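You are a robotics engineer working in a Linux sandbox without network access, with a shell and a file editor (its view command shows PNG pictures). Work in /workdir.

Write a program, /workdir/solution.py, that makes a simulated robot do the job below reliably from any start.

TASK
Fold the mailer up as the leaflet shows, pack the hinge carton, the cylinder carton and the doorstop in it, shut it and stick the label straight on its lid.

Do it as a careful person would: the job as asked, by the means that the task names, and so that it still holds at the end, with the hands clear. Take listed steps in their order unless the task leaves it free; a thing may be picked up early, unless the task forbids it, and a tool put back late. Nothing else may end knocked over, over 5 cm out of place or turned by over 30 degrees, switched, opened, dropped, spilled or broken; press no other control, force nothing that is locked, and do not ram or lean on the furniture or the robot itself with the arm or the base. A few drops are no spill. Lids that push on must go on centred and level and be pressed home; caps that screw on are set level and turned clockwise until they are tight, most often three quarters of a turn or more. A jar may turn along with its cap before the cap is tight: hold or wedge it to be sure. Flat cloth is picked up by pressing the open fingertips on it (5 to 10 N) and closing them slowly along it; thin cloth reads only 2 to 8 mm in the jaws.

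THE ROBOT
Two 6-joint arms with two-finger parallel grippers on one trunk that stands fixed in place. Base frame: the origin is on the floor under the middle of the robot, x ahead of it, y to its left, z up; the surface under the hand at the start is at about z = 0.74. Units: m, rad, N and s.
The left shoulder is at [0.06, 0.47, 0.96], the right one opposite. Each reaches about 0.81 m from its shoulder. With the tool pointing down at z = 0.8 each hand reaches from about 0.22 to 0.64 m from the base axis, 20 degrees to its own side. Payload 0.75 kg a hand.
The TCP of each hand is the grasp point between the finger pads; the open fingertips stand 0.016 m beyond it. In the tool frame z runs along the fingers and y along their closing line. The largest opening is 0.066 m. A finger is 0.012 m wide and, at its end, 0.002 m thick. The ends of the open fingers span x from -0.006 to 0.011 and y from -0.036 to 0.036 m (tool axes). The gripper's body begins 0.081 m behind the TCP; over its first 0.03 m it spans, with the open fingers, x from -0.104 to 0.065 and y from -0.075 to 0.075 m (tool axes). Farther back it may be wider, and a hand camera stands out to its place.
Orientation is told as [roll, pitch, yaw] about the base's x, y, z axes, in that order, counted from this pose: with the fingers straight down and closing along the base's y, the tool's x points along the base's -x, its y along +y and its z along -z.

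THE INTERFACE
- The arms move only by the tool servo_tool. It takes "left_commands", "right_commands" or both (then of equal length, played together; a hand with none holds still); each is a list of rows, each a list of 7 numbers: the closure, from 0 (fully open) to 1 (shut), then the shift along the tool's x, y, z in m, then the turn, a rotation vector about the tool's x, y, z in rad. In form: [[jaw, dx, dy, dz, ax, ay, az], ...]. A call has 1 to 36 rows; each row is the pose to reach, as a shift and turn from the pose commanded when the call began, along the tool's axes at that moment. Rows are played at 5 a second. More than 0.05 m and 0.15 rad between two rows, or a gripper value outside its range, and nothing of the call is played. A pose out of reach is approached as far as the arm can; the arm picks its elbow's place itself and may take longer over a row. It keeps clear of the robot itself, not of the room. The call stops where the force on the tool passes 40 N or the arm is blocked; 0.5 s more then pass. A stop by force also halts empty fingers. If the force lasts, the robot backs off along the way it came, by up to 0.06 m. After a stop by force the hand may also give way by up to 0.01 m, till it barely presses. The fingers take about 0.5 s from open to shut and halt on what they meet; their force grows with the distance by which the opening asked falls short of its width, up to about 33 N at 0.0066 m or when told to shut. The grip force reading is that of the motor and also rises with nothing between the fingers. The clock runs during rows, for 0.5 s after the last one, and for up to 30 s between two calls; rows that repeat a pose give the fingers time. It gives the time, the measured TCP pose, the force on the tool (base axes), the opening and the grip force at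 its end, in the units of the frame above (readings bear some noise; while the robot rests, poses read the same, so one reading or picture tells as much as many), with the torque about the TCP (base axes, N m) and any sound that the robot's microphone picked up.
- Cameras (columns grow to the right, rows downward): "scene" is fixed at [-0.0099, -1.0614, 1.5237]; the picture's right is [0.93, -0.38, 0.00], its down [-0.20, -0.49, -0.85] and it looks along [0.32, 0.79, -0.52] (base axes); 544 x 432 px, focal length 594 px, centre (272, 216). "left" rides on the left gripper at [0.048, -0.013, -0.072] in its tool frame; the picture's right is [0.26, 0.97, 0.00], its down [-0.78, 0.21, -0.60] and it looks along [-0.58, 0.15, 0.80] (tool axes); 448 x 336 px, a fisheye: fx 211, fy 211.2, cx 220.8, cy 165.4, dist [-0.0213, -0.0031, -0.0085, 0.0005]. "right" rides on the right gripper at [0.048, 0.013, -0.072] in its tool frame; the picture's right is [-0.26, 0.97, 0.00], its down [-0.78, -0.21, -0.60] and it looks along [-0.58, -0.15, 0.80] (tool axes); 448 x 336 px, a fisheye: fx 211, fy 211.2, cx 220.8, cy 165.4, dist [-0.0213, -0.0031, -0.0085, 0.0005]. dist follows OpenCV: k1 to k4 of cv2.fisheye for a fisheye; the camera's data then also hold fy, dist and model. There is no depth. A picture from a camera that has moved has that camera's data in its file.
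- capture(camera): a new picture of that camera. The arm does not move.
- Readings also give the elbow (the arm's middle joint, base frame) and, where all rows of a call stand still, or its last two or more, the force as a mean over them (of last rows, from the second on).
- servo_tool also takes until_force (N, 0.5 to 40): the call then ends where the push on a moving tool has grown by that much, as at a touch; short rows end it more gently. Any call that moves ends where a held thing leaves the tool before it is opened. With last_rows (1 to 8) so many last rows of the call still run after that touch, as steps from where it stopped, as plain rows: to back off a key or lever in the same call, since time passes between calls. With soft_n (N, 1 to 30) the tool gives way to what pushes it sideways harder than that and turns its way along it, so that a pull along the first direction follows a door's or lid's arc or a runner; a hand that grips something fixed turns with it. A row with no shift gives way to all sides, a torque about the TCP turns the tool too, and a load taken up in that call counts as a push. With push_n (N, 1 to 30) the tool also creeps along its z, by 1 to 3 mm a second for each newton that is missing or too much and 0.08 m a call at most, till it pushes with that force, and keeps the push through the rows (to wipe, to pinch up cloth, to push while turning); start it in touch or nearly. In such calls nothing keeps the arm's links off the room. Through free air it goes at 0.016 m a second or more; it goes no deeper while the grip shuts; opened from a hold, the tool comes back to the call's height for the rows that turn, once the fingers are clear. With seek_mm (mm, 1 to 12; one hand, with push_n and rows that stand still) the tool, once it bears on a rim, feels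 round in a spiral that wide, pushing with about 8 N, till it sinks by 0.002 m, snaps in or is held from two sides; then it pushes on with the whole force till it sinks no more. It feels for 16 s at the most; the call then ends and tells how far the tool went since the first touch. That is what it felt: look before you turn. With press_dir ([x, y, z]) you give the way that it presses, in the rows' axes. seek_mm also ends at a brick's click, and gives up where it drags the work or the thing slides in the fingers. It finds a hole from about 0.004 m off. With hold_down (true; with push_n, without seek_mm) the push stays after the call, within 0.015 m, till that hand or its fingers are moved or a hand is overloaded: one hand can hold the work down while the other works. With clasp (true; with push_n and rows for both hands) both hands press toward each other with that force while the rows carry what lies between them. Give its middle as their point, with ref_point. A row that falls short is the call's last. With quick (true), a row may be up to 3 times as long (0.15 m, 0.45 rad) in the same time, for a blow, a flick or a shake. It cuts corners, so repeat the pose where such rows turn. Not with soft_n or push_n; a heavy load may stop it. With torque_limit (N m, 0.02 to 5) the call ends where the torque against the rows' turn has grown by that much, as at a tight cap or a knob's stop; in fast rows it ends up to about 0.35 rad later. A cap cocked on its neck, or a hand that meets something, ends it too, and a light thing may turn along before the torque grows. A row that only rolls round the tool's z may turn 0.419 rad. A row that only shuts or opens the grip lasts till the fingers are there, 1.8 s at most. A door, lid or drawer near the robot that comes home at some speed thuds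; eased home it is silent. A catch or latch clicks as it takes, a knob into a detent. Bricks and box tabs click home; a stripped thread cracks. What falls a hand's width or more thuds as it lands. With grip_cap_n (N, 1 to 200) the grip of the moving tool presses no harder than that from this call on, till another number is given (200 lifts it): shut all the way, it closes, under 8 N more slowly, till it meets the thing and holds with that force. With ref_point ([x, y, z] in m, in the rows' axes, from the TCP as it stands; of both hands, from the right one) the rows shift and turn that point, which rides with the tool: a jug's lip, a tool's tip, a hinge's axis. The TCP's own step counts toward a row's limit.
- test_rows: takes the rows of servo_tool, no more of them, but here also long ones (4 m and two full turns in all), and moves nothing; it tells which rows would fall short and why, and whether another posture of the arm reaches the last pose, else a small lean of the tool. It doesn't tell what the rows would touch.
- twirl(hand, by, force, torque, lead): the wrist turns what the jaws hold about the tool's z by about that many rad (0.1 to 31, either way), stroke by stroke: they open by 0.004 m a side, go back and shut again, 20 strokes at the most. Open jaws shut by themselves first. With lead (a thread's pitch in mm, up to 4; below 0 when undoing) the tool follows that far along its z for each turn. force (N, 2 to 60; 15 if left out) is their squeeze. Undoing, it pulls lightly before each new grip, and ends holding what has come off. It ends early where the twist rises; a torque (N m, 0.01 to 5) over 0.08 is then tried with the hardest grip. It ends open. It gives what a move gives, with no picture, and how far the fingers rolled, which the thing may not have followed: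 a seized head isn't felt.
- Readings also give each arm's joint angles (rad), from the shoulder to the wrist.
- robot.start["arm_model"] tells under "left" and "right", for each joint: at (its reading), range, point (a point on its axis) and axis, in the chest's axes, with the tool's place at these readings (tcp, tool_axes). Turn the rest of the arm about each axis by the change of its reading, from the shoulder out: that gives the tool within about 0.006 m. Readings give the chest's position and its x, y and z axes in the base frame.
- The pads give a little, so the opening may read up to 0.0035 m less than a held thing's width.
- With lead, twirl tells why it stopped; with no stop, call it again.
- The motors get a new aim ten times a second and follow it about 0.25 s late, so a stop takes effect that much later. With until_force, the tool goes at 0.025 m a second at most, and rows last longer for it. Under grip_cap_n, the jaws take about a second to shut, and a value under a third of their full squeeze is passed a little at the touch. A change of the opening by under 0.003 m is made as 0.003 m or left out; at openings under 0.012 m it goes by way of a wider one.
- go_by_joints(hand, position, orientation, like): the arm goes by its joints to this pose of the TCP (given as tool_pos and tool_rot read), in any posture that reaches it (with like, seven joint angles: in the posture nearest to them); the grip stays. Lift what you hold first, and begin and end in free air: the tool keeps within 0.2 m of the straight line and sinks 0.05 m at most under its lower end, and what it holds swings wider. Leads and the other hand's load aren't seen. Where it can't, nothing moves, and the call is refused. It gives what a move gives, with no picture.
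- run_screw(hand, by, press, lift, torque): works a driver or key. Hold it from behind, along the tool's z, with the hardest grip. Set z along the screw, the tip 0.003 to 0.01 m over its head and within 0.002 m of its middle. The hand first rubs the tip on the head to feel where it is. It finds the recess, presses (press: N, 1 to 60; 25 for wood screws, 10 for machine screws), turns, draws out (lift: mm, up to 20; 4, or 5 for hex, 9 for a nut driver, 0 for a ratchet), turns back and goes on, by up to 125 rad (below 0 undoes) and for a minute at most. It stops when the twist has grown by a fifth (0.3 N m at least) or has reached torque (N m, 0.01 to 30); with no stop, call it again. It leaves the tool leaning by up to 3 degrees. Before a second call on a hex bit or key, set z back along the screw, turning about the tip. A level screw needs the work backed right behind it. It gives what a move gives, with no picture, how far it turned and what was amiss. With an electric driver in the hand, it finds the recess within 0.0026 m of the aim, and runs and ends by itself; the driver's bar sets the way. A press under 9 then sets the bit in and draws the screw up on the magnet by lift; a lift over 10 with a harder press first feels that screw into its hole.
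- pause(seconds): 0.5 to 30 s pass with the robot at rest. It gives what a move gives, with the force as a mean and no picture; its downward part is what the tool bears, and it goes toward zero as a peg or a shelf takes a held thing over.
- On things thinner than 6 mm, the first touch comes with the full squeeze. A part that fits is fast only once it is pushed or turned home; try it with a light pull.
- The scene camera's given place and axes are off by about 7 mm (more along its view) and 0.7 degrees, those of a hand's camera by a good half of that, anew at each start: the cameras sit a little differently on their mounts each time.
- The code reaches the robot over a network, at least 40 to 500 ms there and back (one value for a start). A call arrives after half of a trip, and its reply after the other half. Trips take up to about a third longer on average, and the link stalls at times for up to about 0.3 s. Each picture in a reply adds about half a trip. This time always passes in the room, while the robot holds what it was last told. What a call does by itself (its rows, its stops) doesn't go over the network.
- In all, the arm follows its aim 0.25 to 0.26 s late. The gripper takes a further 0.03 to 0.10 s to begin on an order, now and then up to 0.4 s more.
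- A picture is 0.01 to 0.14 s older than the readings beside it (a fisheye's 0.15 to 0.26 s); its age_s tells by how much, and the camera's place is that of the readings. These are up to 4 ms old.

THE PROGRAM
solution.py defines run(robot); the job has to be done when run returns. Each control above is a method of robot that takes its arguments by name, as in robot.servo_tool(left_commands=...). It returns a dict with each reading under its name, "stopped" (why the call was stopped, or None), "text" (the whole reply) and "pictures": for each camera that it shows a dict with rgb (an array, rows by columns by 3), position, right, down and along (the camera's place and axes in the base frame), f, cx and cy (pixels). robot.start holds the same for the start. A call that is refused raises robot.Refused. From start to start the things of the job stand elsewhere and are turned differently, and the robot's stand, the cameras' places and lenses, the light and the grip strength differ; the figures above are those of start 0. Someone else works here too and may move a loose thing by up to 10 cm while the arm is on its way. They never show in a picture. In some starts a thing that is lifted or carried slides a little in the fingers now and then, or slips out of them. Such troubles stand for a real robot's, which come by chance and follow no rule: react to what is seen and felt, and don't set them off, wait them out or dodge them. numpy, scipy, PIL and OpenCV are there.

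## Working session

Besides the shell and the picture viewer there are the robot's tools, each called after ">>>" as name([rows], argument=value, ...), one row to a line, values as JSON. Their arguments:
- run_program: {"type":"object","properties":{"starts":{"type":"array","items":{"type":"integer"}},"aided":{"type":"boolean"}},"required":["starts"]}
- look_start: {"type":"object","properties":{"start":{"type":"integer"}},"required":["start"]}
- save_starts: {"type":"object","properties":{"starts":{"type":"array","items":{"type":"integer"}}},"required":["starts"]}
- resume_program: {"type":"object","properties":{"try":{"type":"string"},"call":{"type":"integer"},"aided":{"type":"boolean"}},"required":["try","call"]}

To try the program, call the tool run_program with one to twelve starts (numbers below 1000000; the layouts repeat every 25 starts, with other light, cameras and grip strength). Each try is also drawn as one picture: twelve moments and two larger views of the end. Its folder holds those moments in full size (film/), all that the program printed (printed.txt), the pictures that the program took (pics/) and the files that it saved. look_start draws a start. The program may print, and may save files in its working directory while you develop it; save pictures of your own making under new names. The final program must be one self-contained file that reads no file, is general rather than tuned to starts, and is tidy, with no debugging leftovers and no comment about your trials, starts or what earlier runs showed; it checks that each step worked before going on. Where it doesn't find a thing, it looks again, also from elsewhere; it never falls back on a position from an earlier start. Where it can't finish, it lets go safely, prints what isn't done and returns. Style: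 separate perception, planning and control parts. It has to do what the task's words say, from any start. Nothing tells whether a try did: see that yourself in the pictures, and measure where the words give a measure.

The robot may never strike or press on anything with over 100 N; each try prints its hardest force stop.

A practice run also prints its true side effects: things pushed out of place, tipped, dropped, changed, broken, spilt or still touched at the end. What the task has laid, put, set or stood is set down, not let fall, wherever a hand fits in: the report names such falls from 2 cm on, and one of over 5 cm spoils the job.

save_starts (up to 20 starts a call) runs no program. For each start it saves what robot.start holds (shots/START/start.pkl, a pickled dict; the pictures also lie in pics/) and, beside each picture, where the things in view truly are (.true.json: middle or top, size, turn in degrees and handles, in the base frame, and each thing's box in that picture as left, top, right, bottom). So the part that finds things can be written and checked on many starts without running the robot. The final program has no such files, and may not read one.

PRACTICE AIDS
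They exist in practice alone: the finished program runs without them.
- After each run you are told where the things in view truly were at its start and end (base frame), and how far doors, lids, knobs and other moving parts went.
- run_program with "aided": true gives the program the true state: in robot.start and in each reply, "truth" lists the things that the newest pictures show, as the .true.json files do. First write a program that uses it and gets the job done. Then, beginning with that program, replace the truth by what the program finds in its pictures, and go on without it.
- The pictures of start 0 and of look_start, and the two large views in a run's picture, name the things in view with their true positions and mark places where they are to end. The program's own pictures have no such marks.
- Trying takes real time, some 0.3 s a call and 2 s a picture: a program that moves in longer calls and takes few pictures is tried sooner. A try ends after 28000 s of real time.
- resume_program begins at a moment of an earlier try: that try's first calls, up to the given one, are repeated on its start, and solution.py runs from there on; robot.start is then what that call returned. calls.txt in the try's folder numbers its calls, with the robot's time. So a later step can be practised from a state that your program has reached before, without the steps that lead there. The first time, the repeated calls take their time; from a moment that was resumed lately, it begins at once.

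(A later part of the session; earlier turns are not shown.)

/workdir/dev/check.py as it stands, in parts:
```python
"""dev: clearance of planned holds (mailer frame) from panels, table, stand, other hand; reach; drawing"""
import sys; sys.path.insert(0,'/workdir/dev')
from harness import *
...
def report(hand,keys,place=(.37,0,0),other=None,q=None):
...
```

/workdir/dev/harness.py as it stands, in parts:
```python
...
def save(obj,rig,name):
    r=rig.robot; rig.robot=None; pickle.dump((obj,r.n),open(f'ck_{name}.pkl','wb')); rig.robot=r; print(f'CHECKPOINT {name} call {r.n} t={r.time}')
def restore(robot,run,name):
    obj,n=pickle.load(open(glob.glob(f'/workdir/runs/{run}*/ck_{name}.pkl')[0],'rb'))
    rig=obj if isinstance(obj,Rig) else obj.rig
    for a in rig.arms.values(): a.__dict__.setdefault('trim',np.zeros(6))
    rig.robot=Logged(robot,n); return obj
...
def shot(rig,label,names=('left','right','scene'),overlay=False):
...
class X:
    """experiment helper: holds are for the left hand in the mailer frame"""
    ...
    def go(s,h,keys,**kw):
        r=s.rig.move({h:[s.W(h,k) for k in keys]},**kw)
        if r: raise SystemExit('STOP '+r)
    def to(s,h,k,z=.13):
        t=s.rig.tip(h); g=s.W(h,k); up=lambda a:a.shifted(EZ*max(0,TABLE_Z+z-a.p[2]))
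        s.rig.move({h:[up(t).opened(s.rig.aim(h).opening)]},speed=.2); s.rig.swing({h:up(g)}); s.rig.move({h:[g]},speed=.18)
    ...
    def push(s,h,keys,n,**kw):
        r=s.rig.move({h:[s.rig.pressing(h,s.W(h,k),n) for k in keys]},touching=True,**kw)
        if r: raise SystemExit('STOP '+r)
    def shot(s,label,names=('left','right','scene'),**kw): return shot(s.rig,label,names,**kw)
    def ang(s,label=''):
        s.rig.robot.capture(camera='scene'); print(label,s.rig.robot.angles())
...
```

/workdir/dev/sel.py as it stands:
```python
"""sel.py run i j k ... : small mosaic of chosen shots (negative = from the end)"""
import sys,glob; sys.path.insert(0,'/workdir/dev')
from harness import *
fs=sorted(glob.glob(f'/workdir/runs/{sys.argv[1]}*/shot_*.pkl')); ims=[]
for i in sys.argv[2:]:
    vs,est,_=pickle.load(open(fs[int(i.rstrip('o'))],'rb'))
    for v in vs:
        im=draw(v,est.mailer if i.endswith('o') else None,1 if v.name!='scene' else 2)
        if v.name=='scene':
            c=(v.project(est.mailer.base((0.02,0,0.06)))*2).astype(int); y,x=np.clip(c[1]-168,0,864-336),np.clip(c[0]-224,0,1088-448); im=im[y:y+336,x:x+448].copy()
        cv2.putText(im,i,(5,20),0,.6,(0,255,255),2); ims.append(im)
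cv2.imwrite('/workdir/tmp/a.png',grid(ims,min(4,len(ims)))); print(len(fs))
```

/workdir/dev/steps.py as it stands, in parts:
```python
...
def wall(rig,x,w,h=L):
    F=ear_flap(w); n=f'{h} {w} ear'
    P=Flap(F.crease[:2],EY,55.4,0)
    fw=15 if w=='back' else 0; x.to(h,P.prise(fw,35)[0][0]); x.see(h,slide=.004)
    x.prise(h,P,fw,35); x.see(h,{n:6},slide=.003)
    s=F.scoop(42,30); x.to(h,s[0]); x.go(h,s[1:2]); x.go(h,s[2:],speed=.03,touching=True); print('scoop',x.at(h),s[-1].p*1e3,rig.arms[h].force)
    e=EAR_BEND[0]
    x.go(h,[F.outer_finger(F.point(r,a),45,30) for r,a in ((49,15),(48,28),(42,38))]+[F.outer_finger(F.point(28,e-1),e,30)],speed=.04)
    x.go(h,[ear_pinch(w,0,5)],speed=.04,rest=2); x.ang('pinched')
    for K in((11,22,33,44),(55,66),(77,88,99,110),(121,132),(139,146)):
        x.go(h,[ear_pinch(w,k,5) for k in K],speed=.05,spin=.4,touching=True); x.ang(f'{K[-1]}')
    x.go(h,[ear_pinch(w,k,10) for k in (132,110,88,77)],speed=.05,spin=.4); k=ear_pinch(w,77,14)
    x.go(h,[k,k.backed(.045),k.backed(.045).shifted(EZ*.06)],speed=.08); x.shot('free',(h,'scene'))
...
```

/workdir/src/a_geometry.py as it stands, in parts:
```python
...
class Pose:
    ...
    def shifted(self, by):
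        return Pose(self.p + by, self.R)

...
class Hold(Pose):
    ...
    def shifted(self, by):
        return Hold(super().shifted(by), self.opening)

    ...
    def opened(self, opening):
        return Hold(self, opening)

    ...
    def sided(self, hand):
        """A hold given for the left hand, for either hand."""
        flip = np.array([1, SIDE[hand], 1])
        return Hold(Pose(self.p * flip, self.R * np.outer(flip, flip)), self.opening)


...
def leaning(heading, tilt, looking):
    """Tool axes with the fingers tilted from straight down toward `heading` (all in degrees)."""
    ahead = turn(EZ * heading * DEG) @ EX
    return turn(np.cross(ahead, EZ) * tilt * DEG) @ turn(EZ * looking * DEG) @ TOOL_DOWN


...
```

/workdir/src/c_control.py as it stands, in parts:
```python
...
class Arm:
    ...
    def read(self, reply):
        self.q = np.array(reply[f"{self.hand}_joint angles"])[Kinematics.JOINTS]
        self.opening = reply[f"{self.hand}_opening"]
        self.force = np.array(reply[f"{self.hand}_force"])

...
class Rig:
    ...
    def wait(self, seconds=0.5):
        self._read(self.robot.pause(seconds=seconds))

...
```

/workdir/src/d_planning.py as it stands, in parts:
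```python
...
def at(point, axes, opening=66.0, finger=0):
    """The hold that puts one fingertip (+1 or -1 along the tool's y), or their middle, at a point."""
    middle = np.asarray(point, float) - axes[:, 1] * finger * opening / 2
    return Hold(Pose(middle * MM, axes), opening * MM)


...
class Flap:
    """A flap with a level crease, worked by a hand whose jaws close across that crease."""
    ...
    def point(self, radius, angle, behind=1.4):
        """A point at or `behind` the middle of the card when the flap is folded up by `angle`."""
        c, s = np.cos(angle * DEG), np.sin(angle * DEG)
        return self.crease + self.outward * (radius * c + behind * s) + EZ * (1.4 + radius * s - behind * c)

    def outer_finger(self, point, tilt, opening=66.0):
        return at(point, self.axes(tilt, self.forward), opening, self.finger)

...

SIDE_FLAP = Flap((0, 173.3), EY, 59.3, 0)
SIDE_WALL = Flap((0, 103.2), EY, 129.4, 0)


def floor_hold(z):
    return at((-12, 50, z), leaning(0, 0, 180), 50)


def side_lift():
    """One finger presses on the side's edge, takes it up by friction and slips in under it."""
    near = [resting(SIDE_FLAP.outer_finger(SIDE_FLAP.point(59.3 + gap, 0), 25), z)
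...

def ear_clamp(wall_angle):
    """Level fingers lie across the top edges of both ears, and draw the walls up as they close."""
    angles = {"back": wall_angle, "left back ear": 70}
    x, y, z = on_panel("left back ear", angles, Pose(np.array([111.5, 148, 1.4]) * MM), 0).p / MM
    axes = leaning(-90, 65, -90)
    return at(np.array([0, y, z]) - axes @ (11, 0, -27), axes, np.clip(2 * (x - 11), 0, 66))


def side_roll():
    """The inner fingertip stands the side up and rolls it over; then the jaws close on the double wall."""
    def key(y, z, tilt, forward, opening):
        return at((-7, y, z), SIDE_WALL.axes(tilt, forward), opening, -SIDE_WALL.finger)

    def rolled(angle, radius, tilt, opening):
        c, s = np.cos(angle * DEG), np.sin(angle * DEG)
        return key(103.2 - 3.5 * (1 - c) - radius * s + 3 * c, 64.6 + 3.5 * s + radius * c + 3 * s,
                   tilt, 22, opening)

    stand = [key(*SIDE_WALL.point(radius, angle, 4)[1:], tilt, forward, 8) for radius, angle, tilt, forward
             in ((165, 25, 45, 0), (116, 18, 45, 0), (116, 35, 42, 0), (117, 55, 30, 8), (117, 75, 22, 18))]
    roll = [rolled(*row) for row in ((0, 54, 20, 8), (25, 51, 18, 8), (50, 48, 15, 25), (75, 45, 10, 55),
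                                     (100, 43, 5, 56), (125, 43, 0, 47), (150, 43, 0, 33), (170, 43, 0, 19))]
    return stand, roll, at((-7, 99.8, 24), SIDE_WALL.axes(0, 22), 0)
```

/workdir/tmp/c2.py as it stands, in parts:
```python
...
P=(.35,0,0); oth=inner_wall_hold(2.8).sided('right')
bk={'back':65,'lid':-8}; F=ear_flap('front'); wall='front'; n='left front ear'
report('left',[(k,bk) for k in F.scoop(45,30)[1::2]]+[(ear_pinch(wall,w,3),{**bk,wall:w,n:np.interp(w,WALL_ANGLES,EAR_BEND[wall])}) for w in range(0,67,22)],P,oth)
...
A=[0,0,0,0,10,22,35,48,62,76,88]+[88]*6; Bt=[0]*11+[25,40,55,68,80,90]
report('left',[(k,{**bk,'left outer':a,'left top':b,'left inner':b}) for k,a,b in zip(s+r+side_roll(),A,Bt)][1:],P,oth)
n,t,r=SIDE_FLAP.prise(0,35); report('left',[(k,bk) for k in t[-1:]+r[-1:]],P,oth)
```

View /workdir/tmp/a.png

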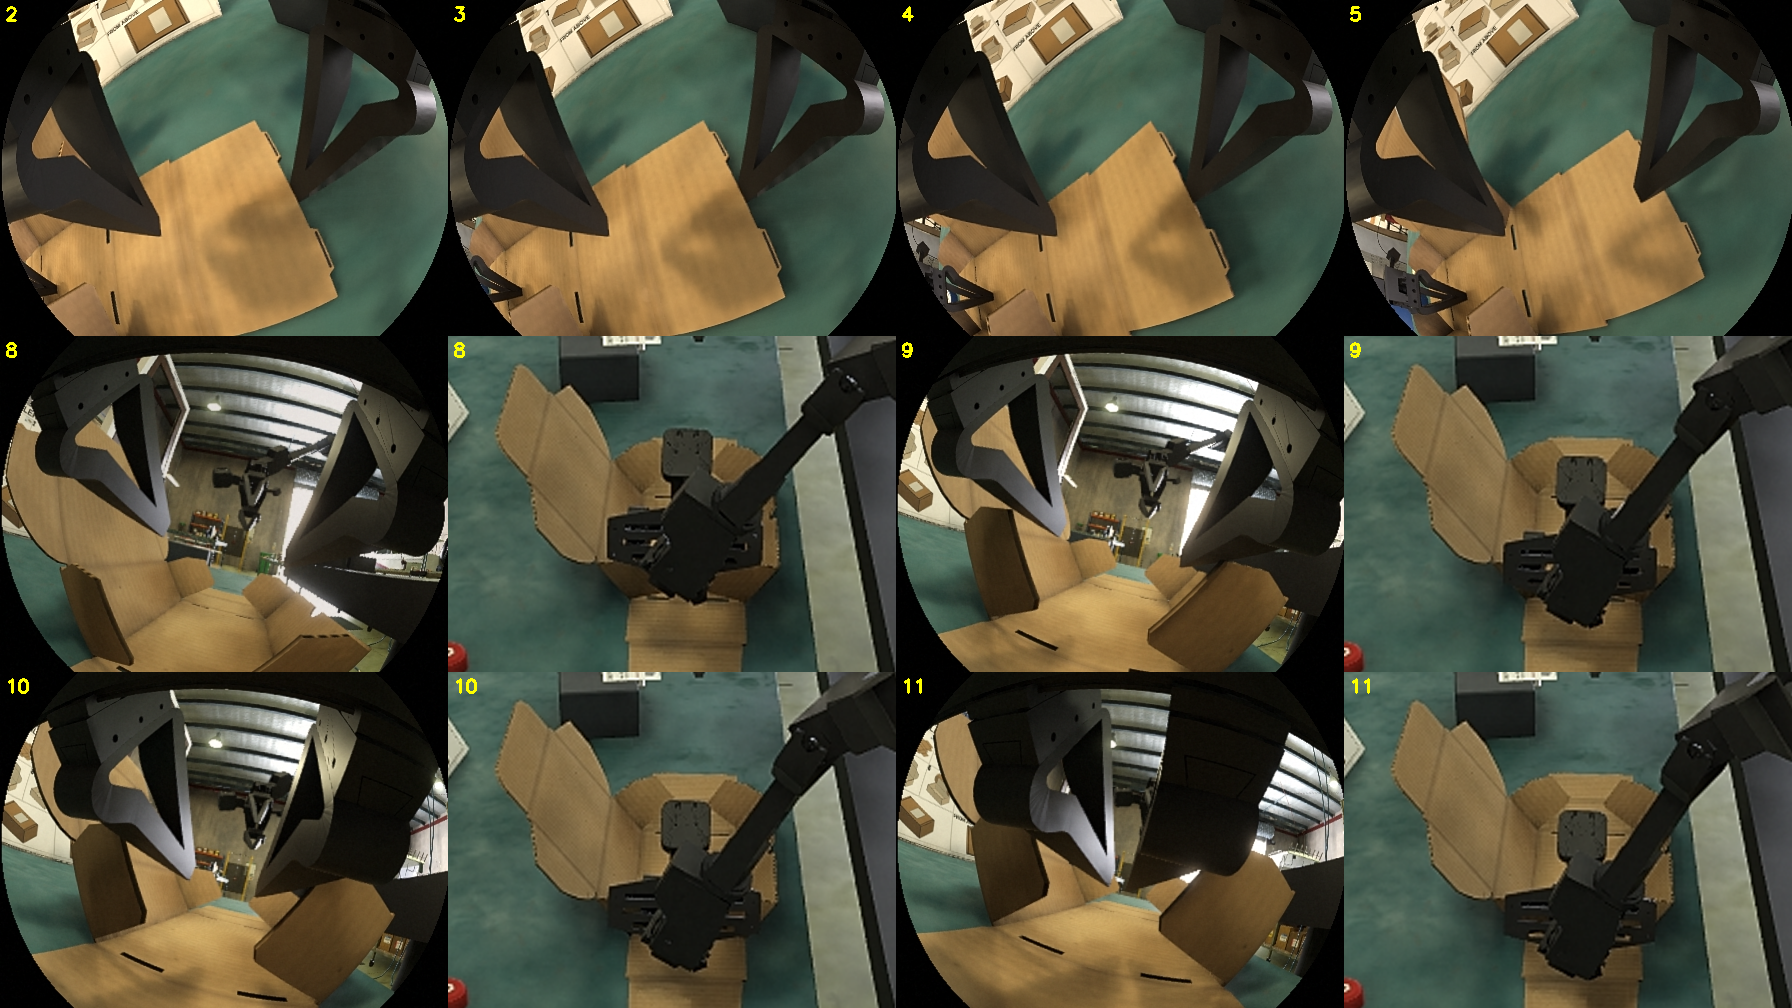

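```bash
cd /workdir
python - <<'E'
s=open('src/d_planning.py').read()
i=s.index('SIDE_FLAP = '); j=s.index('def ear_clamp')
s=s[:i]+'''SIDE_WALL = Flap((0, 103.2), EY, 129.4, 0)


def front_hold(x=-61.5, z=36, opening=0):
    """The hold on the front wall from above."""
    return at((x, 58, z), leaning(0, 0, 90), opening)


'''+s[j:]
s=s.replace("(11, 0, -27), axes, np.clip(2 * (x - 11), 0, 66)","(14, 0, -42), axes, np.clip(2 * (x - 17), 0, 66)").replace("np.array([111.5, 148, 1.4])","np.array([113, 145.5, 1.4])")
s=s.replace("in ((165, 25, 45, 0), (116, 18, 45, 0), (116, 35, 42, 0),","in ((150, 3.5, 45, 0), (119, 4, 45, 0), (116, 18, 45, 0), (116, 35, 42, 0),\n                ")
open('src/d_planning.py','w').write(s)
E
cat > tmp/t.py <<'E'
import sys; sys.path.insert(0,'/workdir/dev')
from check import *
A={'front':57,'back':54,**{f'{h} {w} ear':67 for h in HANDS for w in('front','back')}}
print('front'); report('left',[(front_hold(-80,36,66),A),(front_hold(opening=2),{**A,'front':90})],(.36,0,0))
print('clamp'); report('left',[(ear_clamp(t),{**A,'front':t,'back':t,'left front ear':70,'left back ear':70}) for t in(54,58,64,72,80,88,92)],(.36,0,0))
A={'front':91,'back':91,**{f'{h} {w} ear':90 for h in HANDS for w in('front','back')}}
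s,r,e=side_roll(); print('roll'); report('left',[(k,{**A,'left outer':a}) for k,a in zip(s,(8,8,18,38,55,75))]+[(k,{**A,'left outer':90,'left top':a/2,'left inner':a/2}) for k,a in zip(r+[e.opened(.01)],(0,25,50,75,100,125,150,170,180))],(.36,0,0),other=front_hold().sided('right'))
E
python tmp/t.py | cut -c1-150
cat > solution.py <<'E'
import sys; sys.path.insert(0,'/workdir/dev')
from steps import *
def run(robot):
    rig=restore(robot,'035','ears'); x=X(rig)
    x.to(L,front_hold(-80,90,66)); x.go(L,[front_hold(-80,36,66)]); x.go(L,[front_hold(-66,36,8)],speed=.06); x.go(L,[front_hold()],speed=.03,rest=3,grip_cap_n=20); x.shot('pinch',(L,'scene'))
    s,r,e=side_roll(); x.to(R,s[0].shifted(EZ*.04),.15); x.go(R,[s[0]]); x.go(L,[front_hold(z=68)],speed=.05); x.shot('tilted',(R,'scene'))
    x.go(R,s[1:2],speed=.04); x.shot('under',(R,'scene')); x.push(L,[front_hold()],3,speed=.05)
    x.go(R,s[2:],speed=.07); x.shot('up',(R,'scene')); x.go(R,[s[4],s[2]],speed=.12)
    x.go(L,[front_hold(-70,38,30),front_hold(-80,45,66),front_hold(-80,100,66)],speed=.08,grip_cap_n=200); x.shot('free',(L,'scene')); save(rig,rig,'lifted')
    x.to(L,ear_clamp(60).shifted(EZ*.03),.15); x.shot('over',(L,'scene'))
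    x.push(L,[ear_clamp(60)],3,speed=.03); x.shot('60',(L,'scene'))
    x.push(L,[ear_clamp(a) for a in(66,72,78)],4,speed=.03); x.shot('78',(L,'scene'))
    x.push(L,[ear_clamp(a) for a in(85,92)],6,speed=.03,rest=2); x.shot('92',(L,'scene')); save(rig,rig,'clamped')
E
```

```text
front
[-80.  58.  36.]       o66 z 36/114 st  42 q3 1.59 q4 0.0 q5 0.93 q6 2.6 
[-61.5  58.   36. ]    o 2 z 36/114 st  92 q3 1.55 q4 0.0 q5 0.95 q6 2.6  front:f+-0 front:f--0
clamp
[ 0.  71.6 63.1]       o66 z 42/ 42 st 109 q3 2.03 q4 1.9 q5 0.91 q6 -2.6  Lfront ear:f--4 Lback ear:f+-4
[ 0.  71.6 62.7]       o66 z 41/ 41 st 109 q3 2.03 q4 1.9 q5 0.91 q6 -2.6  Lfront ear:f--4 Lback ear:f+-4
[ 0.  71.6 61.4]       o57 z 40/ 40 st 109 q3 2.03 q4 1.9 q5 0.92 q6 -2.7  Lfront ear:f--3 Lback ear:f+-3
[ 0.  71.6 58.5]       o40 z 37/ 37 st 109 q3 2.03 q4 1.9 q5 0.92 q6 -2.7  Lfront ear:f--3 Lback ear:f+-3
[ 0.  71.6 54.5]       o23 z 33/ 33 st 109 q3 2.02 q4 1.9 q5 0.92 q6 -2.7  Lfront ear:f--3 Lback ear:f+-3 Lwing:body+2
[ 0.  71.6 49.3]       o 7 z 28/ 28 st 109 q3 2.02 q4 1.9 q5 0.93 q6 -2.7  Lfront ear:f--3 Lback ear:f+-3 Lwing:body-10
[ 0.  71.6 46.3]       o 0 z 25/ 25 st 109 q3 2.02 q4 1.9 q5 0.93 q6 -2.7  Lfront ear:f--3 Lfront ear:f++7 Lback ear:f+-3 Lback ear:f-+7 Lwing:body-9
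roll
[ -7.  256.    3.7]    o 8 z -1/  9 st 118 q3 2.26 q4 1.4 q5 0.77 q6 -1.1 oth184
[ -7.  225.    2.9]    o 8 z -1/  9 st 118 q3 2.23 q4 1.5 q5 0.74 q6 -1.1 oth163 Linner:f--4
[ -7.  217.6  30.6]    o 8 z 26/ 36 st 118 q3 2.24 q4 1.4 q5 0.74 q6 -1.0 oth157 Linner:f--2 Linner:f++4
[ -7.  203.5  62. ]    o 8 z 58/ 74 st 118 q3 2.22 q4 1.3 q5 0.70 q6 -0.7 oth158 Linner:f--2
[ -7.  177.   92.9]    o 8 z 89/123 st 155 q3 2.18 q4 0.9 q5 0.45 q6 -0.1 oth116 Linner:f--3
[ -7.  141.1 111.9]    o 8 z108/149 st 163 q3 2.10 q4 0.0 q5 0.36 q6 0.9 oth81 Linner:f--3
[ -7.  110.  117.2]    o 8 z113/154 st 168 q3 2.01 q4 -0.3 q5 0.40 q6 1.2 oth62 Linner:f--2 Linner:f++7
[ -7.   87.8 112.3]    o 8 z109/152 st 162 q3 1.92 q4 -0.3 q5 0.47 q6 1.3 oth50 Linner:f--1 Linner:f++4
[-7.  79.2 97.2]       o25 z 92/139 st 151 q3 1.86 q4 -0.4 q5 0.52 q6 1.4 oth33 tuck:d405+5 Linner:f--1 Linner:f++6
[-7.  85.  77.8]       o55 z 71/122 st 132 q3 1.83 q4 -0.4 q5 0.58 q6 1.4 oth17 tuck:d405-1 Louter:f++7 Ltop:f++6 Linner:f--1
[-7.  84.1 61.1]       o56 z 57/109 st  89 q3 1.76 q4 -0.5 q5 0.66 q6 1.4 oth11 lid:d405+5 tuck:d405-2 Louter:f++7 Linner:f--1
[-7.  84.2 45.3]       o47 z 43/ 95 st  83 q3 1.70 q4 -0.5 q5 0.74 q6 1.4 oth6 lid:d405-2 tuck:d405+1 Lfront ear:f++6 Lback ear:f++8 Louter:f++3 Ltop:
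[-7.  89.1 30.6]       o33 z 29/ 80 st  82 q3 1.72 q4 -0.5 q5 0.70 q6 1.4 oth11 lid:d405-1 tuck:d405+7 Lfront ear:f++4 Lback ear:f++7 Louter:f++1 Ltop
[-7.  95.3 23.4]       o19 z 22/ 73 st  82 q3 1.75 q4 -0.5 q5 0.67 q6 1.5 oth17 lid:d405-1 Lfront ear:f++3 Lback ear:f++7 Louter:f++0 Ltop:f++2 Linner
[-7.  99.8 24. ]       o10 z 22/ 74 st  82 q3 1.76 q4 -0.5 q5 0.67 q6 1.5 oth22 lid:d405-1 Lfront ear:f++3 Lfront ear:f-+4 Lback ear:f++7 Lback ear:f-
```

>>> resume_program(try="035_start21", call=157, aided=true)

```text
start 21: the program ran to its end; ended at 260 s after 42 calls; force stops 0; side effects: none; picture: runs/038_start21/film.png
truly, at the start (base frame, m): mailer middle [0.353, -0.014, 0.741], turned -85.0 degrees; hinge carton middle [0.369, 0.321, 0.749], turned 62.0 degrees; mailer inside top [0.357, -0.014, 0.743], turned -85.0 degrees; cylinder carton middle [0.471, 0.327, 0.75], turned -37.0 degrees; doorstop middle [0.607, 0.208, 0.75], turned -28.0 degrees; label middle [0.446, -0.392, 0.815], turned -84.0 degrees; mailer right outer wall middle [0.365, -0.149, 0.741], turned to 0.0 degrees (shut 90.0, open 0.0); mailer right front ear middle [0.272, -0.149, 0.741], turned to -0.0 degrees (shut 90.0, open 0.0); mailer right wall top middle [0.368, -0.184, 0.741], turned to 0.0 degrees (shut 90.0, open 0.0); mailer front wall middle [0.26, -0.023, 0.741], turned to 0.0 degrees (shut 90.0, open 0.0); mailer right back ear middle [0.455, -0.133, 0.741], turned to 0.0 degrees (shut 90.0, open 0.0); mailer right inner wall middle [0.371, -0.218, 0.741], turned to 0.0 degrees (shut 90.0, open 0.0); mailer back wall middle [0.445, -0.006, 0.741], turned to -0.0 degrees (shut 90.0, open 0.0); mailer left outer wall middle [0.341, 0.12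, 0.741], turned to 0.0 degrees (shut 90.0, open 0.0); mailer left front ear middle [0.25, 0.104, 0.741], turned to -0.0 degrees (shut 90.0, open 0.0); mailer right lid wing middle [0.547, -0.113, 0.741], turned to 0.0 degrees (shut 90.0, open 0.0)
truly, at the end (base frame, m): mailer middle [0.359, 0.005, 0.741], turned -90.0 degrees; hinge carton middle [0.369, 0.321, 0.749], turned 62.0 degrees; mailer inside top [0.363, 0.005, 0.743], turned -90.0 degrees; cylinder carton middle [0.471, 0.327, 0.75], turned -37.0 degrees; doorstop middle [0.607, 0.208, 0.75], turned -28.0 degrees; label middle [0.446, -0.392, 0.815], turned -84.0 degrees; mailer right inner wall middle [0.359, -0.199, 0.743], turned to 1.2 degrees (shut 90.0, open 0.0); mailer left front ear middle [0.31, 0.115, 0.779], turned to 68.0 degrees (shut 90.0, open 0.0); mailer left back ear middle [0.417, 0.116, 0.781], turned to 66.1 degrees (shut 90.0, open 0.0); mailer left outer wall middle [0.359, 0.14, 0.742], turned to 0.0 degrees (shut 90.0, open 0.0); mailer right wall top middle [0.359, -0.165, 0.742], turned to 1.1 degrees (shut 90.0, open 0.0); mailer left wall top middle [0.359, 0.175, 0.742], turned to -0.1 degrees (shut 90.0, open 0.0); mailer right outer wall middle [0.359, -0.13, 0.742], turned to 0.1 degrees (shut 90.0, open 0.0); mailer front wall middle [0.286, 0.005, 0.77], turned to 67.9 degrees (shut 90.0, open 0.0); mailer back wall middle [0.439, 0.005, 0.767], turned to 54.9 degrees (shut 90.0, open 0.0); mailer right front ear middle [0.31, -0.104, 0.779], turned to 71.1 degrees (shut 90.0, open 0.0)
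truly, parts that move: mailer right outer wall turns from 90 (shut) to 0 (open) degrees: 0 at the start, 0 to 0.3 on the way, 0.1 at the end; mailer right front ear turns from 90 (shut) to 0 (open) degrees: -0 at the start, -0 to 71.2 on the way, 71.1 at the end; mailer right wall top turns from 90 (shut) to 0 (open) degrees: 0 at the start, -0.1 to 1.1 on the way, 1.1 at the end; mailer front wall turns from 90 (shut) to 0 (open) degrees: 0 at the start, 0 to 91.3 on the way, 67.9 at the end; mailer right back ear turns from 90 (shut) to 0 (open) degrees: 0 at the start, 0 to 64 on the way, 63.8 at the end; mailer right inner wall turns from 90 (shut) to 0 (open) degrees: 0 at the start, 0 to 1.2 on the way, 1.2 at the end; mailer back wall turns from 90 (shut) to 0 (open) degrees: -0 at the start, -0 to 54.9 on the way, 54.9 at the end; mailer left outer wall turns from 90 (shut) to 0 (open) degrees: 0 at the start, 0 to 0 on the way, 0 at the end
  [162] stopped in row 5 (left hand): the held thing left the tool; the commanded pose is now the measured one
pinch | mailer [0.362, 0.003, 0.741] -1.0 t0 Lback ear=66 Rfront ear=71 Lfront ear=70 Rback ear=64 front=89 | l:[-58.9  56.9  39.3] Fz5 o2.1 r:[ -13.7 -209.6   72.6] Fz1 o65.9
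tilted | mailer [0.357, 0.006, 0.754] 0.0 t11 Lfront ear=70 front=78 Lback ear=66 back=54 | l:[-62.9  59.1  63.9] Fz-5 o2.1 r:[  -4.1 -256.2    7. ] Fz14 o8.7
under | mailer [0.357, 0.007, 0.754] 0.0 t12 Lfront ear=70 front=78 Lback ear=66 Rback ear=64 Rfront ear=71 | l:[-63.   59.   64.8] Fz-6 o2.1 r:[   3.9 -232.2    7.5] Fz20 o8.4
up | mailer [0.359, 0.006, 0.742] 0.0 t0 Lfront ear=70 front=91 Rfront ear=71 Rback ear=64 Rtop=1 Lback ear=66 Rinner=1 | l:[-61.1  58.8  39.3] Fz18 o2.1 r:[  -9.  -141.8  108.6] Fz-3 o8.7
free | mailer [0.361, 0.006, 0.741] -1.0 t0 Rinner=1 Rtop=1 Lfront ear=70 front=68 Rfront ear=71 Rback ear=64 Lback ear=66 | l:[-80.3  57.8  96.9] Fz-5 o65.5 r:[  -7.5 -215.2   31. ] Fz4 o8.7
CHECKPOINT lifted call 184 t=242.6
over | mailer [0.361, 0.006, 0.741] -1.0 t0 Rinner=1 Rtop=1 Lfront ear=70 Lback ear=66 front=68 Rfront ear=71 Rback ear=64 | l:[-0.2 72.2 91.5] Fz3 o65.5 r:[  -7.4 -214.5   30.6] Fz2 o8.7
60 | mailer [0.361, 0.006, 0.741] -1.0 t0 Rinner=1 Lfront ear=71 Lback ear=66 Rtop=1 front=68 back=54 Rfront ear=71 | l:[ 1.  71.2 61.8] Fz6 o65.5 r:[  -7.2 -214.8   30.6] Fz2 o8.7
78 | mailer [0.362, 0.006, 0.741] -1.0 t0 Rinner=1 Lfront ear=70 Lback ear=66 Rtop=1 front=70 back=55 Rfront ear=71 | l:[ 4.  70.8 57. ] Fz8 o27.2 r:[  -7.2 -214.8   30.6] Fz2 o8.7
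92 | mailer [0.359, 0.005, 0.741] 0.0 t0 Rinner=1 Lfront ear=68 Lback ear=66 Rtop=1 front=68 back=55 Rfront ear=71 | l:[ 2.1 71.3 42.4] Fz5 o0.0 r:[  -7.2 -214.8   30.6] Fz2 o8.7
CHECKPOINT clamped call 199 t=260.3
```

```bash
cd /workdir && python dev/sel.py 038 1 2 3 5 6 7 8
```

```text
9
```

View /workdir/tmp/a.png

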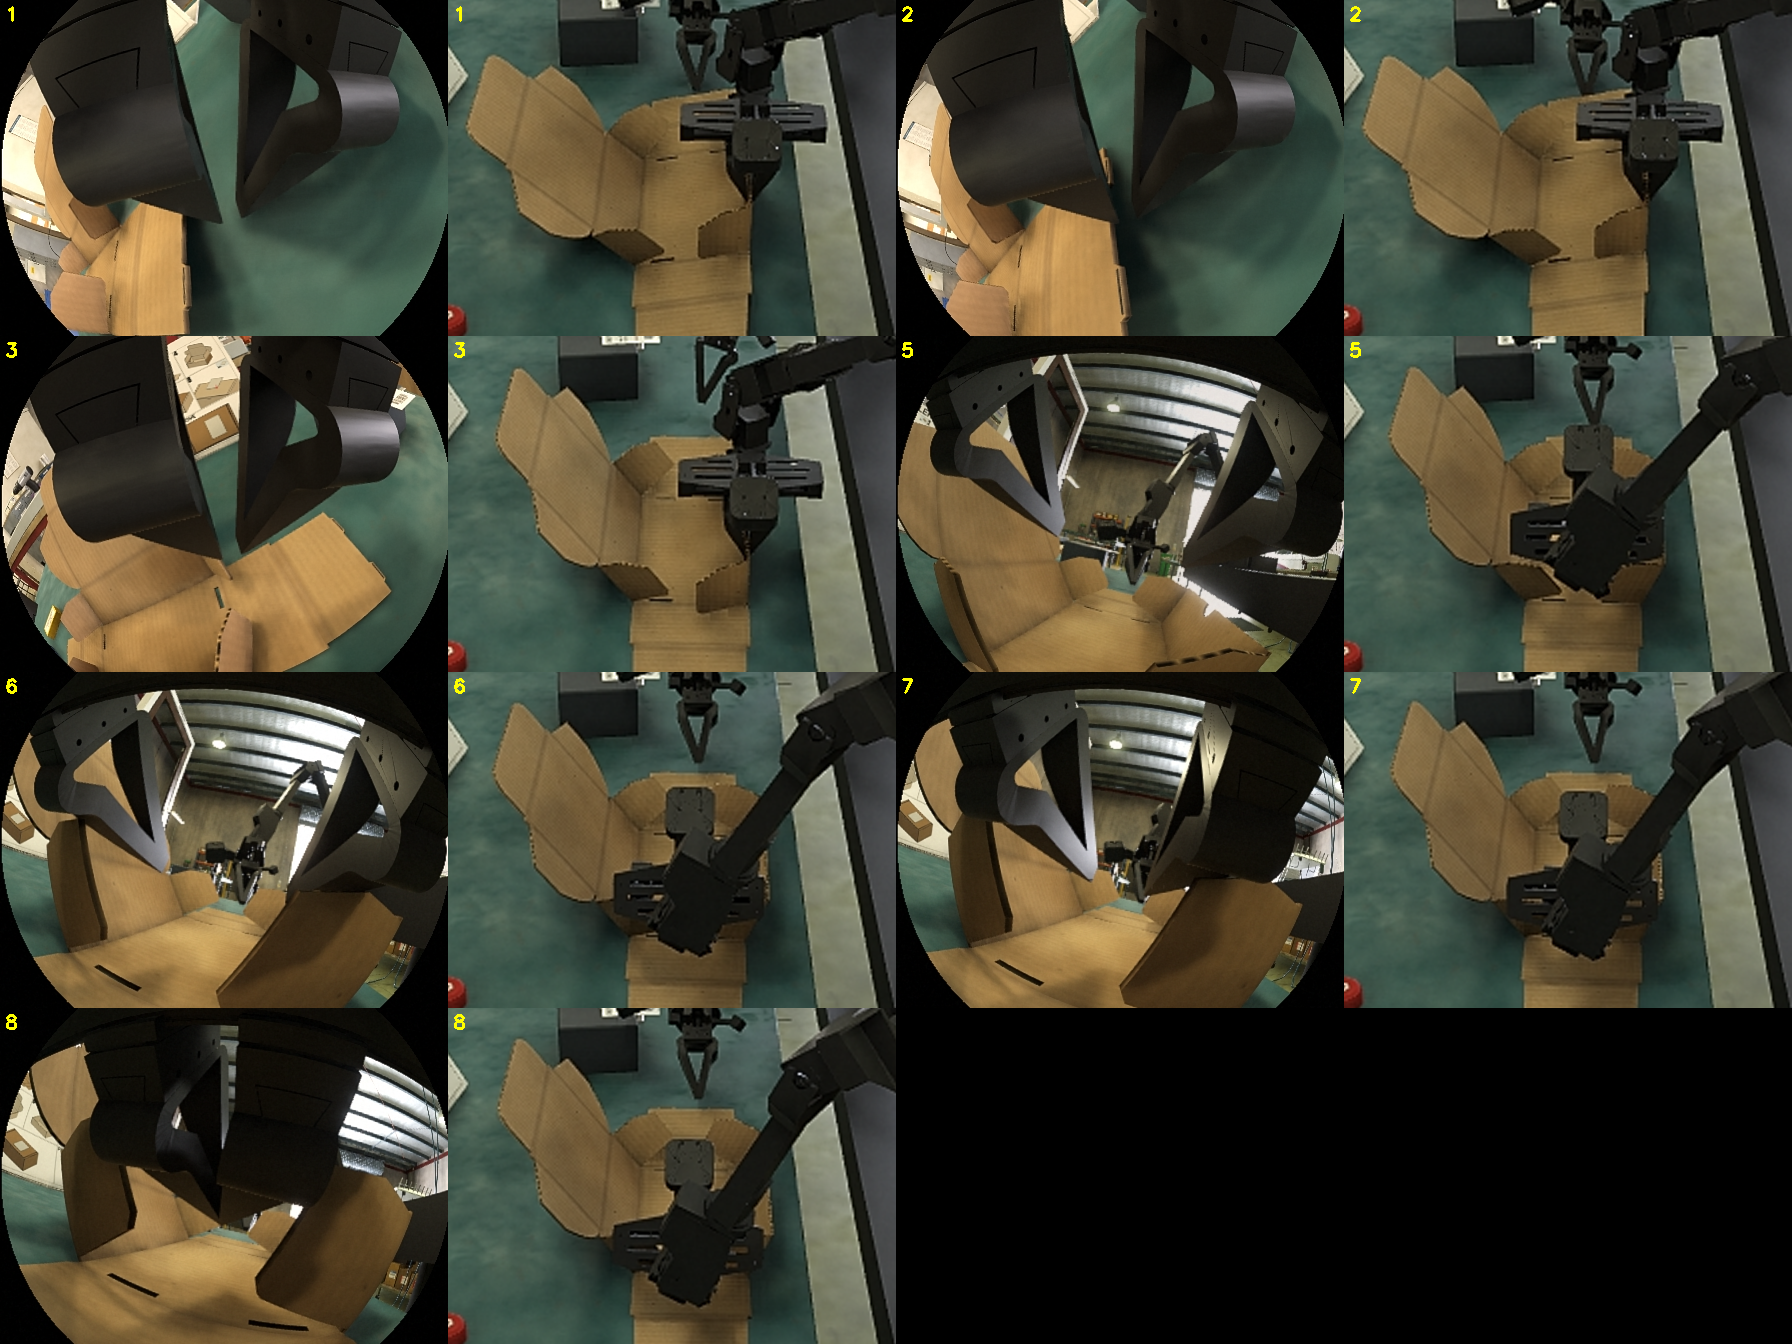

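```bash
cd /workdir && ls runs/036_start21 | head -30; grep -l -i "pause\|\.wait(" runs/*/solution.py; for r in 011 012 013 014 015 016 017; do echo == $r; tail -n 14 runs/${r}_start21/printed.txt | cut -c1-150; done
```

```text
calls.txt
ck_rolled.pkl
film
film.png
pics
printed.txt
shot_002.pkl
shot_004.pkl
shot_006.pkl
shot_008.pkl
shot_010.pkl
shot_012.pkl
shot_014.pkl
shot_016.pkl
shots.png
solution.py
runs/006_start6/solution.py
runs/008_start21/solution.py
runs/010_start21/solution.py
runs/011_start21/solution.py
runs/012_start21/solution.py
runs/031_start21/solution.py
== 011
  File "<frozen runpy>", line 88, in _run_code
  File "solution.py", line 16, in run
    x.go('right',*[G(a,2,18) for a in np.arange(prev,o+1,5)],speed=.08,touching=True); prev=o
    ~~~~^^^^^^^^^^^^^^^^^^^^^^^^^^^^^^^^^^^^^^^^^^^^^^^^^^^^^^^^^^^^^^^^^^^^^^^^^^^^^
  File "/workdir/dev/harness.py", line 67, in go
    r=s.rig.move({h:list(poses)},**kw)
  File "/workdir/src/c_control.py", line 161, in move
    return self.play(tracks, jaws, rest, **options)
           ~~~~~~~~~^^^^^^^^^^^^^^^^^^^^^^^^^^^^^^^
  File "/workdir/src/c_control.py", line 121, in play
    raise Setback(f"the {hand} arm cannot reach {np.round(track[-1].p, 3)}")
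sol.Setback: the right arm cannot reach [ 0.4 -0.1  0.8]
== 012
rel mailer [0.358, -0.017, 0.742] 6.0 t0 Rtop=5 Rinner=19 Router=40 Lfront ear=1 Lback ear=1
3s mailer [0.358, -0.017, 0.742] 6.0 t0 Rinner=19 Rtop=5 Router=40 Lfront ear=1 Lback ear=1
push90 | mailer [0.358, -0.016, 0.755] 6.0 t7 Router=74 Louter=7 Rtop=5 Rinner=19 Lfront ear=7 Lback ear=7 | l:[  1.6 128.3   5.4] Fz15 o65.9 r:[   0.
rel mailer [0.358, -0.017, 0.742] 6.0 t0 Rinner=19 Rtop=5 Router=40 Lfront ear=1 Lback ear=1
3s mailer [0.358, -0.017, 0.742] 6.0 t0 Rinner=19 Rtop=5 Router=40 Lfront ear=1 Lback ear=1
push110 | mailer [0.358, -0.017, 0.742] 6.0 t0 Rtop=4 Router=108 Rinner=19 Lfront ear=1 Lback ear=1 | l:[  1.6 128.3   5.4] Fz14 o65.9 r:[  0.  -90.8 
rel mailer [0.358, -0.017, 0.742] 6.0 t0 Rtop=4 Rinner=19 Router=52 Lfront ear=1 Lback ear=1
3s mailer [0.358, -0.017, 0.742] 6.0 t0 Rtop=4 Rinner=19 Router=52 Lfront ear=1 Lback ear=1
push130 | mailer [0.358, -0.017, 0.742] 6.0 t0 Rtop=4 Router=128 Rinner=19 Lfront ear=1 Lback ear=1 | l:[  1.6 128.3   5.4] Fz15 o65.9 r:[  0.3 -75.8 
rel mailer [0.358, -0.017, 0.742] 6.0 t0 Rtop=4 Rinner=19 Router=64 Lfront ear=1 Lback ear=1
3s mailer [0.358, -0.017, 0.742] 6.0 t0 Rtop=4 Rinner=19 Router=64 Lfront ear=1 Lback ear=1
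push150 | mailer [0.359, -0.017, 0.741] 7.0 t0 Rtop=4 Router=142 Rinner=19 Lfront ear=1 Lback ear=1 | l:[  1.6 128.3   5.4] Fz13 o65.9 r:[  1.  -66.  
rel mailer [0.359, -0.017, 0.742] 7.0 t0 Rtop=4 Router=72 Rinner=19 Lfront ear=1 Lback ear=1
3s mailer [0.359, -0.017, 0.742] 7.0 t0 Rtop=4 Router=72 Rinner=19 Lfront ear=1 Lback ear=1
== 013
neg | mailer [0.355, -0.017, 0.741] 6.0 t0 Rinner=-46 Rtop=-13 Router=94 | l:[ 0.5 89.2  3.4] Fz11 o65.9 r:[   1.1 -137.9   96.2] Fz6 o1.7
rel mailer [0.356, -0.017, 0.741] 6.0 t0 Rinner=-18 Rtop=1
125 mailer [0.356, -0.017, 0.741] 6.0 t0 Rtop=1 Router=123 Rinner=-17
140 [ -0.5 -67.6  37.6] [-5.8 -5.9  3.5] mailer [0.352, 0.038, 0.741] -1.0 t0 Router=82 Rinner=-16
155 [  3.8 -59.2  32.1] [-5.  -7.6  5.7] mailer [0.353, 0.038, 0.741] -1.0 t0 Router=106 Rtop=-8 Rinner=-37
165 [  4.9 -56.   24.6] [-3.7 -7.7  6.6] mailer [0.353, 0.038, 0.741] -1.0 t0 Router=116 Rtop=-12 Rinner=-48
172 [  4.8 -54.5  17.8] [-4.7 -7.3  6.6] mailer [0.352, 0.038, 0.741] -1.0 t0 Router=122 Rtop=-12 Rinner=-59
178 [  3.7 -52.7  12.2] [-4.7 -7.2  6.2] mailer [0.352, 0.038, 0.741] -1.0 t0 Router=126 Rtop=-12 Rinner=-68
max | mailer [0.352, 0.038, 0.741] -1.0 t0 Router=126 Rtop=-12 Rinner=-68 | l:[ -0.8 221.4  99.5] Fz-4 o65.9 r:[  3.7 -52.7  12.2] Fz6 o0.0
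rel mailer [0.351, 0.038, 0.742] -1.0 t0 Rinner=-27 Router=66
held mailer [0.352, 0.037, 0.741] -1.0 t0 Router=65
drag [315.   76.5 745.8] [ 7.5 -8.4 -1.6] mailer [0.333, 0.043, 0.741] -5.0 t0 Router=64
turn [313.1  74.7 745.7] [-5.3  4.2  4.2] mailer [0.333, 0.044, 0.742] -5.0 t0 Router=63
[351.7  49.5 740. ]
== 014
  File "<frozen runpy>", line 88, in _run_code
  File "solution.py", line 15, in run
    x.go(L,[wing_pinch(*k) for k in K[a:b]],speed=.08,touching=True); x.shot(str(np.round(K[:b][-1])),('scene',))
    ~~~~^^^^^^^^^^^^^^^^^^^^^^^^^^^^^^^^^^^^^^^^^^^^^^^^^^^^^^^^^^^^
  File "/workdir/dev/harness.py", line 68, in go
    r=s.rig.move({h:[s.W(h,k) for k in keys]},**kw)
  File "/workdir/src/c_control.py", line 162, in move
    return self.play(tracks, rest, **options)
           ~~~~~~~~~^^^^^^^^^^^^^^^^^^^^^^^^^
  File "/workdir/src/c_control.py", line 122, in play
    raise Setback(f"the {hand} arm cannot reach {np.round(track[-1].p, 3)}")
sol.Setback: the left arm cannot reach [0.3 0.1 0.8]
== 015
[190.8 144.2   1.6] [-13.7   9.5   5.5]
lift | mailer [0.355, -0.012, 0.742] 5.0 t0 Lwing=1 | l:[188.8 106.3  33. ] Fz-5 o65.9 r:[185.5 -40.2   5.9] Fz11 o65.9
lift | mailer [0.355, -0.012, 0.742] 5.0 t0 Lwing=1 | l:[188.3  93.4  51.4] Fz-2 o65.9 r:[185.5 -40.2   5.9] Fz10 o65.9
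lift | mailer [0.355, -0.012, 0.742] 5.0 t0 Lwing=1 | l:[188.4  73.7  62.5] Fz1 o65.9 r:[185.5 -40.2   5.9] Fz11 o65.9
see left 0.67 [359.4  -7.2   5.3] left wing=33.3~7.6 | TRUE mailer [0.355, -0.012, 0.742] 5.0 t0 Lwing=1
CHECKPOINT wing call 31 t=45.4
pinch | mailer [0.355, -0.012, 0.742] 5.0 t0 Lwing=1 | l:[190.2 109.3  20.3] Fz2 o0.0 r:[   2.4 -212.4    4.7] Fz24 o65.9
[40.  0. 31.] | mailer [0.355, -0.012, 0.742] 5.0 t0 Lwing=1 | l:[151.8 114.1  94.2] Fz-6 o0.0 r:[   2.8 -212.2    4.7] Fz24 o65.9
[88. -8. -2.] | mailer [0.355, -0.012, 0.742] 5.0 t0 Lwing=1 | l:[ 77.3 117.9 129.5] Fz5 o0.0 r:[   2.8 -212.2    4.7] Fz25 o65.9
[128. -39. -12.] | mailer [0.355, -0.012, 0.742] 5.0 t0  | l:[ 31.2 116.6 117.3] Fz3 o0.0 r:[   2.8 -212.2    4.7] Fz25 o65.9
[165. -75. -15.] | mailer [0.355, -0.012, 0.742] 5.0 t0  | l:[  8.4 117.2  84.1] Fz5 o0.0 r:[   2.8 -212.2    4.7] Fz25 o65.9
back | mailer [0.355, -0.012, 0.742] 5.0 t0 Lwing=1 | l:[ 66.2 118.3 130.7] Fz2 o0.0 r:[   2.8 -212.2    4.7] Fz25 o65.9
free | mailer [0.355, -0.012, 0.742] 5.0 t0 Lwing=1 | l:[ 76.4 176.4 129.2] Fz-7 o65.9 r:[   2.8 -212.     4.8] Fz26 o65.9
CHECKPOINT back call 50 t=62.6
== 016
see left 0.90 [358.2  -8.7   5.6]  | TRUE mailer [0.354, -0.012, 0.742] 5.0 t0 
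[193.  143.7   1.7] [-15.4  13.1   4. ]
4 [193.2 144.4   1. ] r 52.4 a -0.5 mailer [0.356, -0.01, 0.742] 4.0 t0  [186.7 -39.9   5.8]
8 [193.2 144.4   3.2] r 52.4 a 2.0 mailer [0.356, -0.01, 0.742] 4.0 t0 Lwing=2 [186.7 -39.9   5.8]
14 [193.5 143.8   8.2] r 52.2 a 7.5 mailer [0.356, -0.01, 0.742] 4.0 t0 Lwing=7 [186.7 -39.9   5.8]
22 [193.1 143.3  11.9] r 52.3 a 11.5 mailer [0.356, -0.01, 0.742] 4.0 t0 Lwing=12 [186.7 -39.9   5.8]
32 [193.9 141.4  18.9] r 52.5 a 19.5 mailer [0.356, -0.01, 0.742] 4.0 t0 Lwing=20 [187.2 -39.7   6.5]
45 [189.4 123.6  32.2] r 44.1 a 44.2 mailer [0.357, -0.01, 0.742] 4.0 t0 Lwing=5 [187.2 -39.7   6.5]
60 [190.1 114.3  42.9] r 47.2 a 61.8 mailer [0.357, -0.01, 0.742] 4.0 t0 Lwing=5 [186.8 -39.8   5.2]
72 [189.9 105.7  46. ] r 46.6 a 72.9 mailer [0.357, -0.01, 0.742] 4.0 t0 Lwing=5 [186.8 -39.8   5.2]
see left 0.67 [360.9  -4.9   4.6] left wing=33.0~7.4 | TRUE mailer [0.357, -0.009, 0.742] 4.0 t0 Lwing=5
== 017
see left 0.93 [359.3  -7.9   5.7]  | TRUE mailer [0.355, -0.013, 0.742] 5.0 t0 
tilt 42 pre 4 [192.5 143.9   1.3]
4: x 191.4 r 52.1 a 0.6 wing 0.0 off 0.54
8: x 191.6 r 50.7 a 5.1 wing 1.0 off 3.63
12: x 189.9 r 47.4 a 12.5 wing 1.0 off 9.42
see right 0.83 [362.2  -9.2   5.4]  | TRUE mailer [0.359, -0.013, 0.742] 4.0 t0 Lwing=1
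tilt 20 pre 4.5 [ 192.  -145.5    0.7]
4: x 192.5 r 237.6 a 180.0 wing 0.9 off 3.87
```

```bash
cd /workdir && cat > solution.py <<'E'
import sys; sys.path.insert(0,'/workdir/dev')
from steps import *
def run(robot):
    rig=restore(robot,'036','rolled'); x=X(rig)
    K=lambda r,a,b,t=0: SIDE_WALL.outer_finger(SIDE_WALL.point(r,a,b),t,0)
    x.go(R,[K(170,90,0)]); x.shot('start',(R,'scene'))
    x.go(R,[K(170,105,0),K(115,105,0),K(115,85,-4),K(120,70,-4,-10)],speed=.08); x.ang('out'); x.go(R,[K(170,80,0)]); x.ang('rel')
    x.go(R,[K(170,50,0,30),K(55,50,4,40),K(55,80,4,40),K(55,105,4,50),K(55,125,4,55)],speed=.08); x.ang('in')
    x.go(R,[K(55,105,4,50),K(55,50,4,40)],speed=.08); x.ang('rel')
    x.go(R,[K(55,80,4,40),K(55,105,4,50),K(55,125,4,55)],speed=.08); x.ang('in'); rig.wait(30); x.ang('held')
    x.go(R,[K(55,105,4,50),K(55,50,4,40)],speed=.08); x.ang('rel'); rig.wait(10); x.shot('later',(R,'scene'))
E
```

```text
(no output)
```

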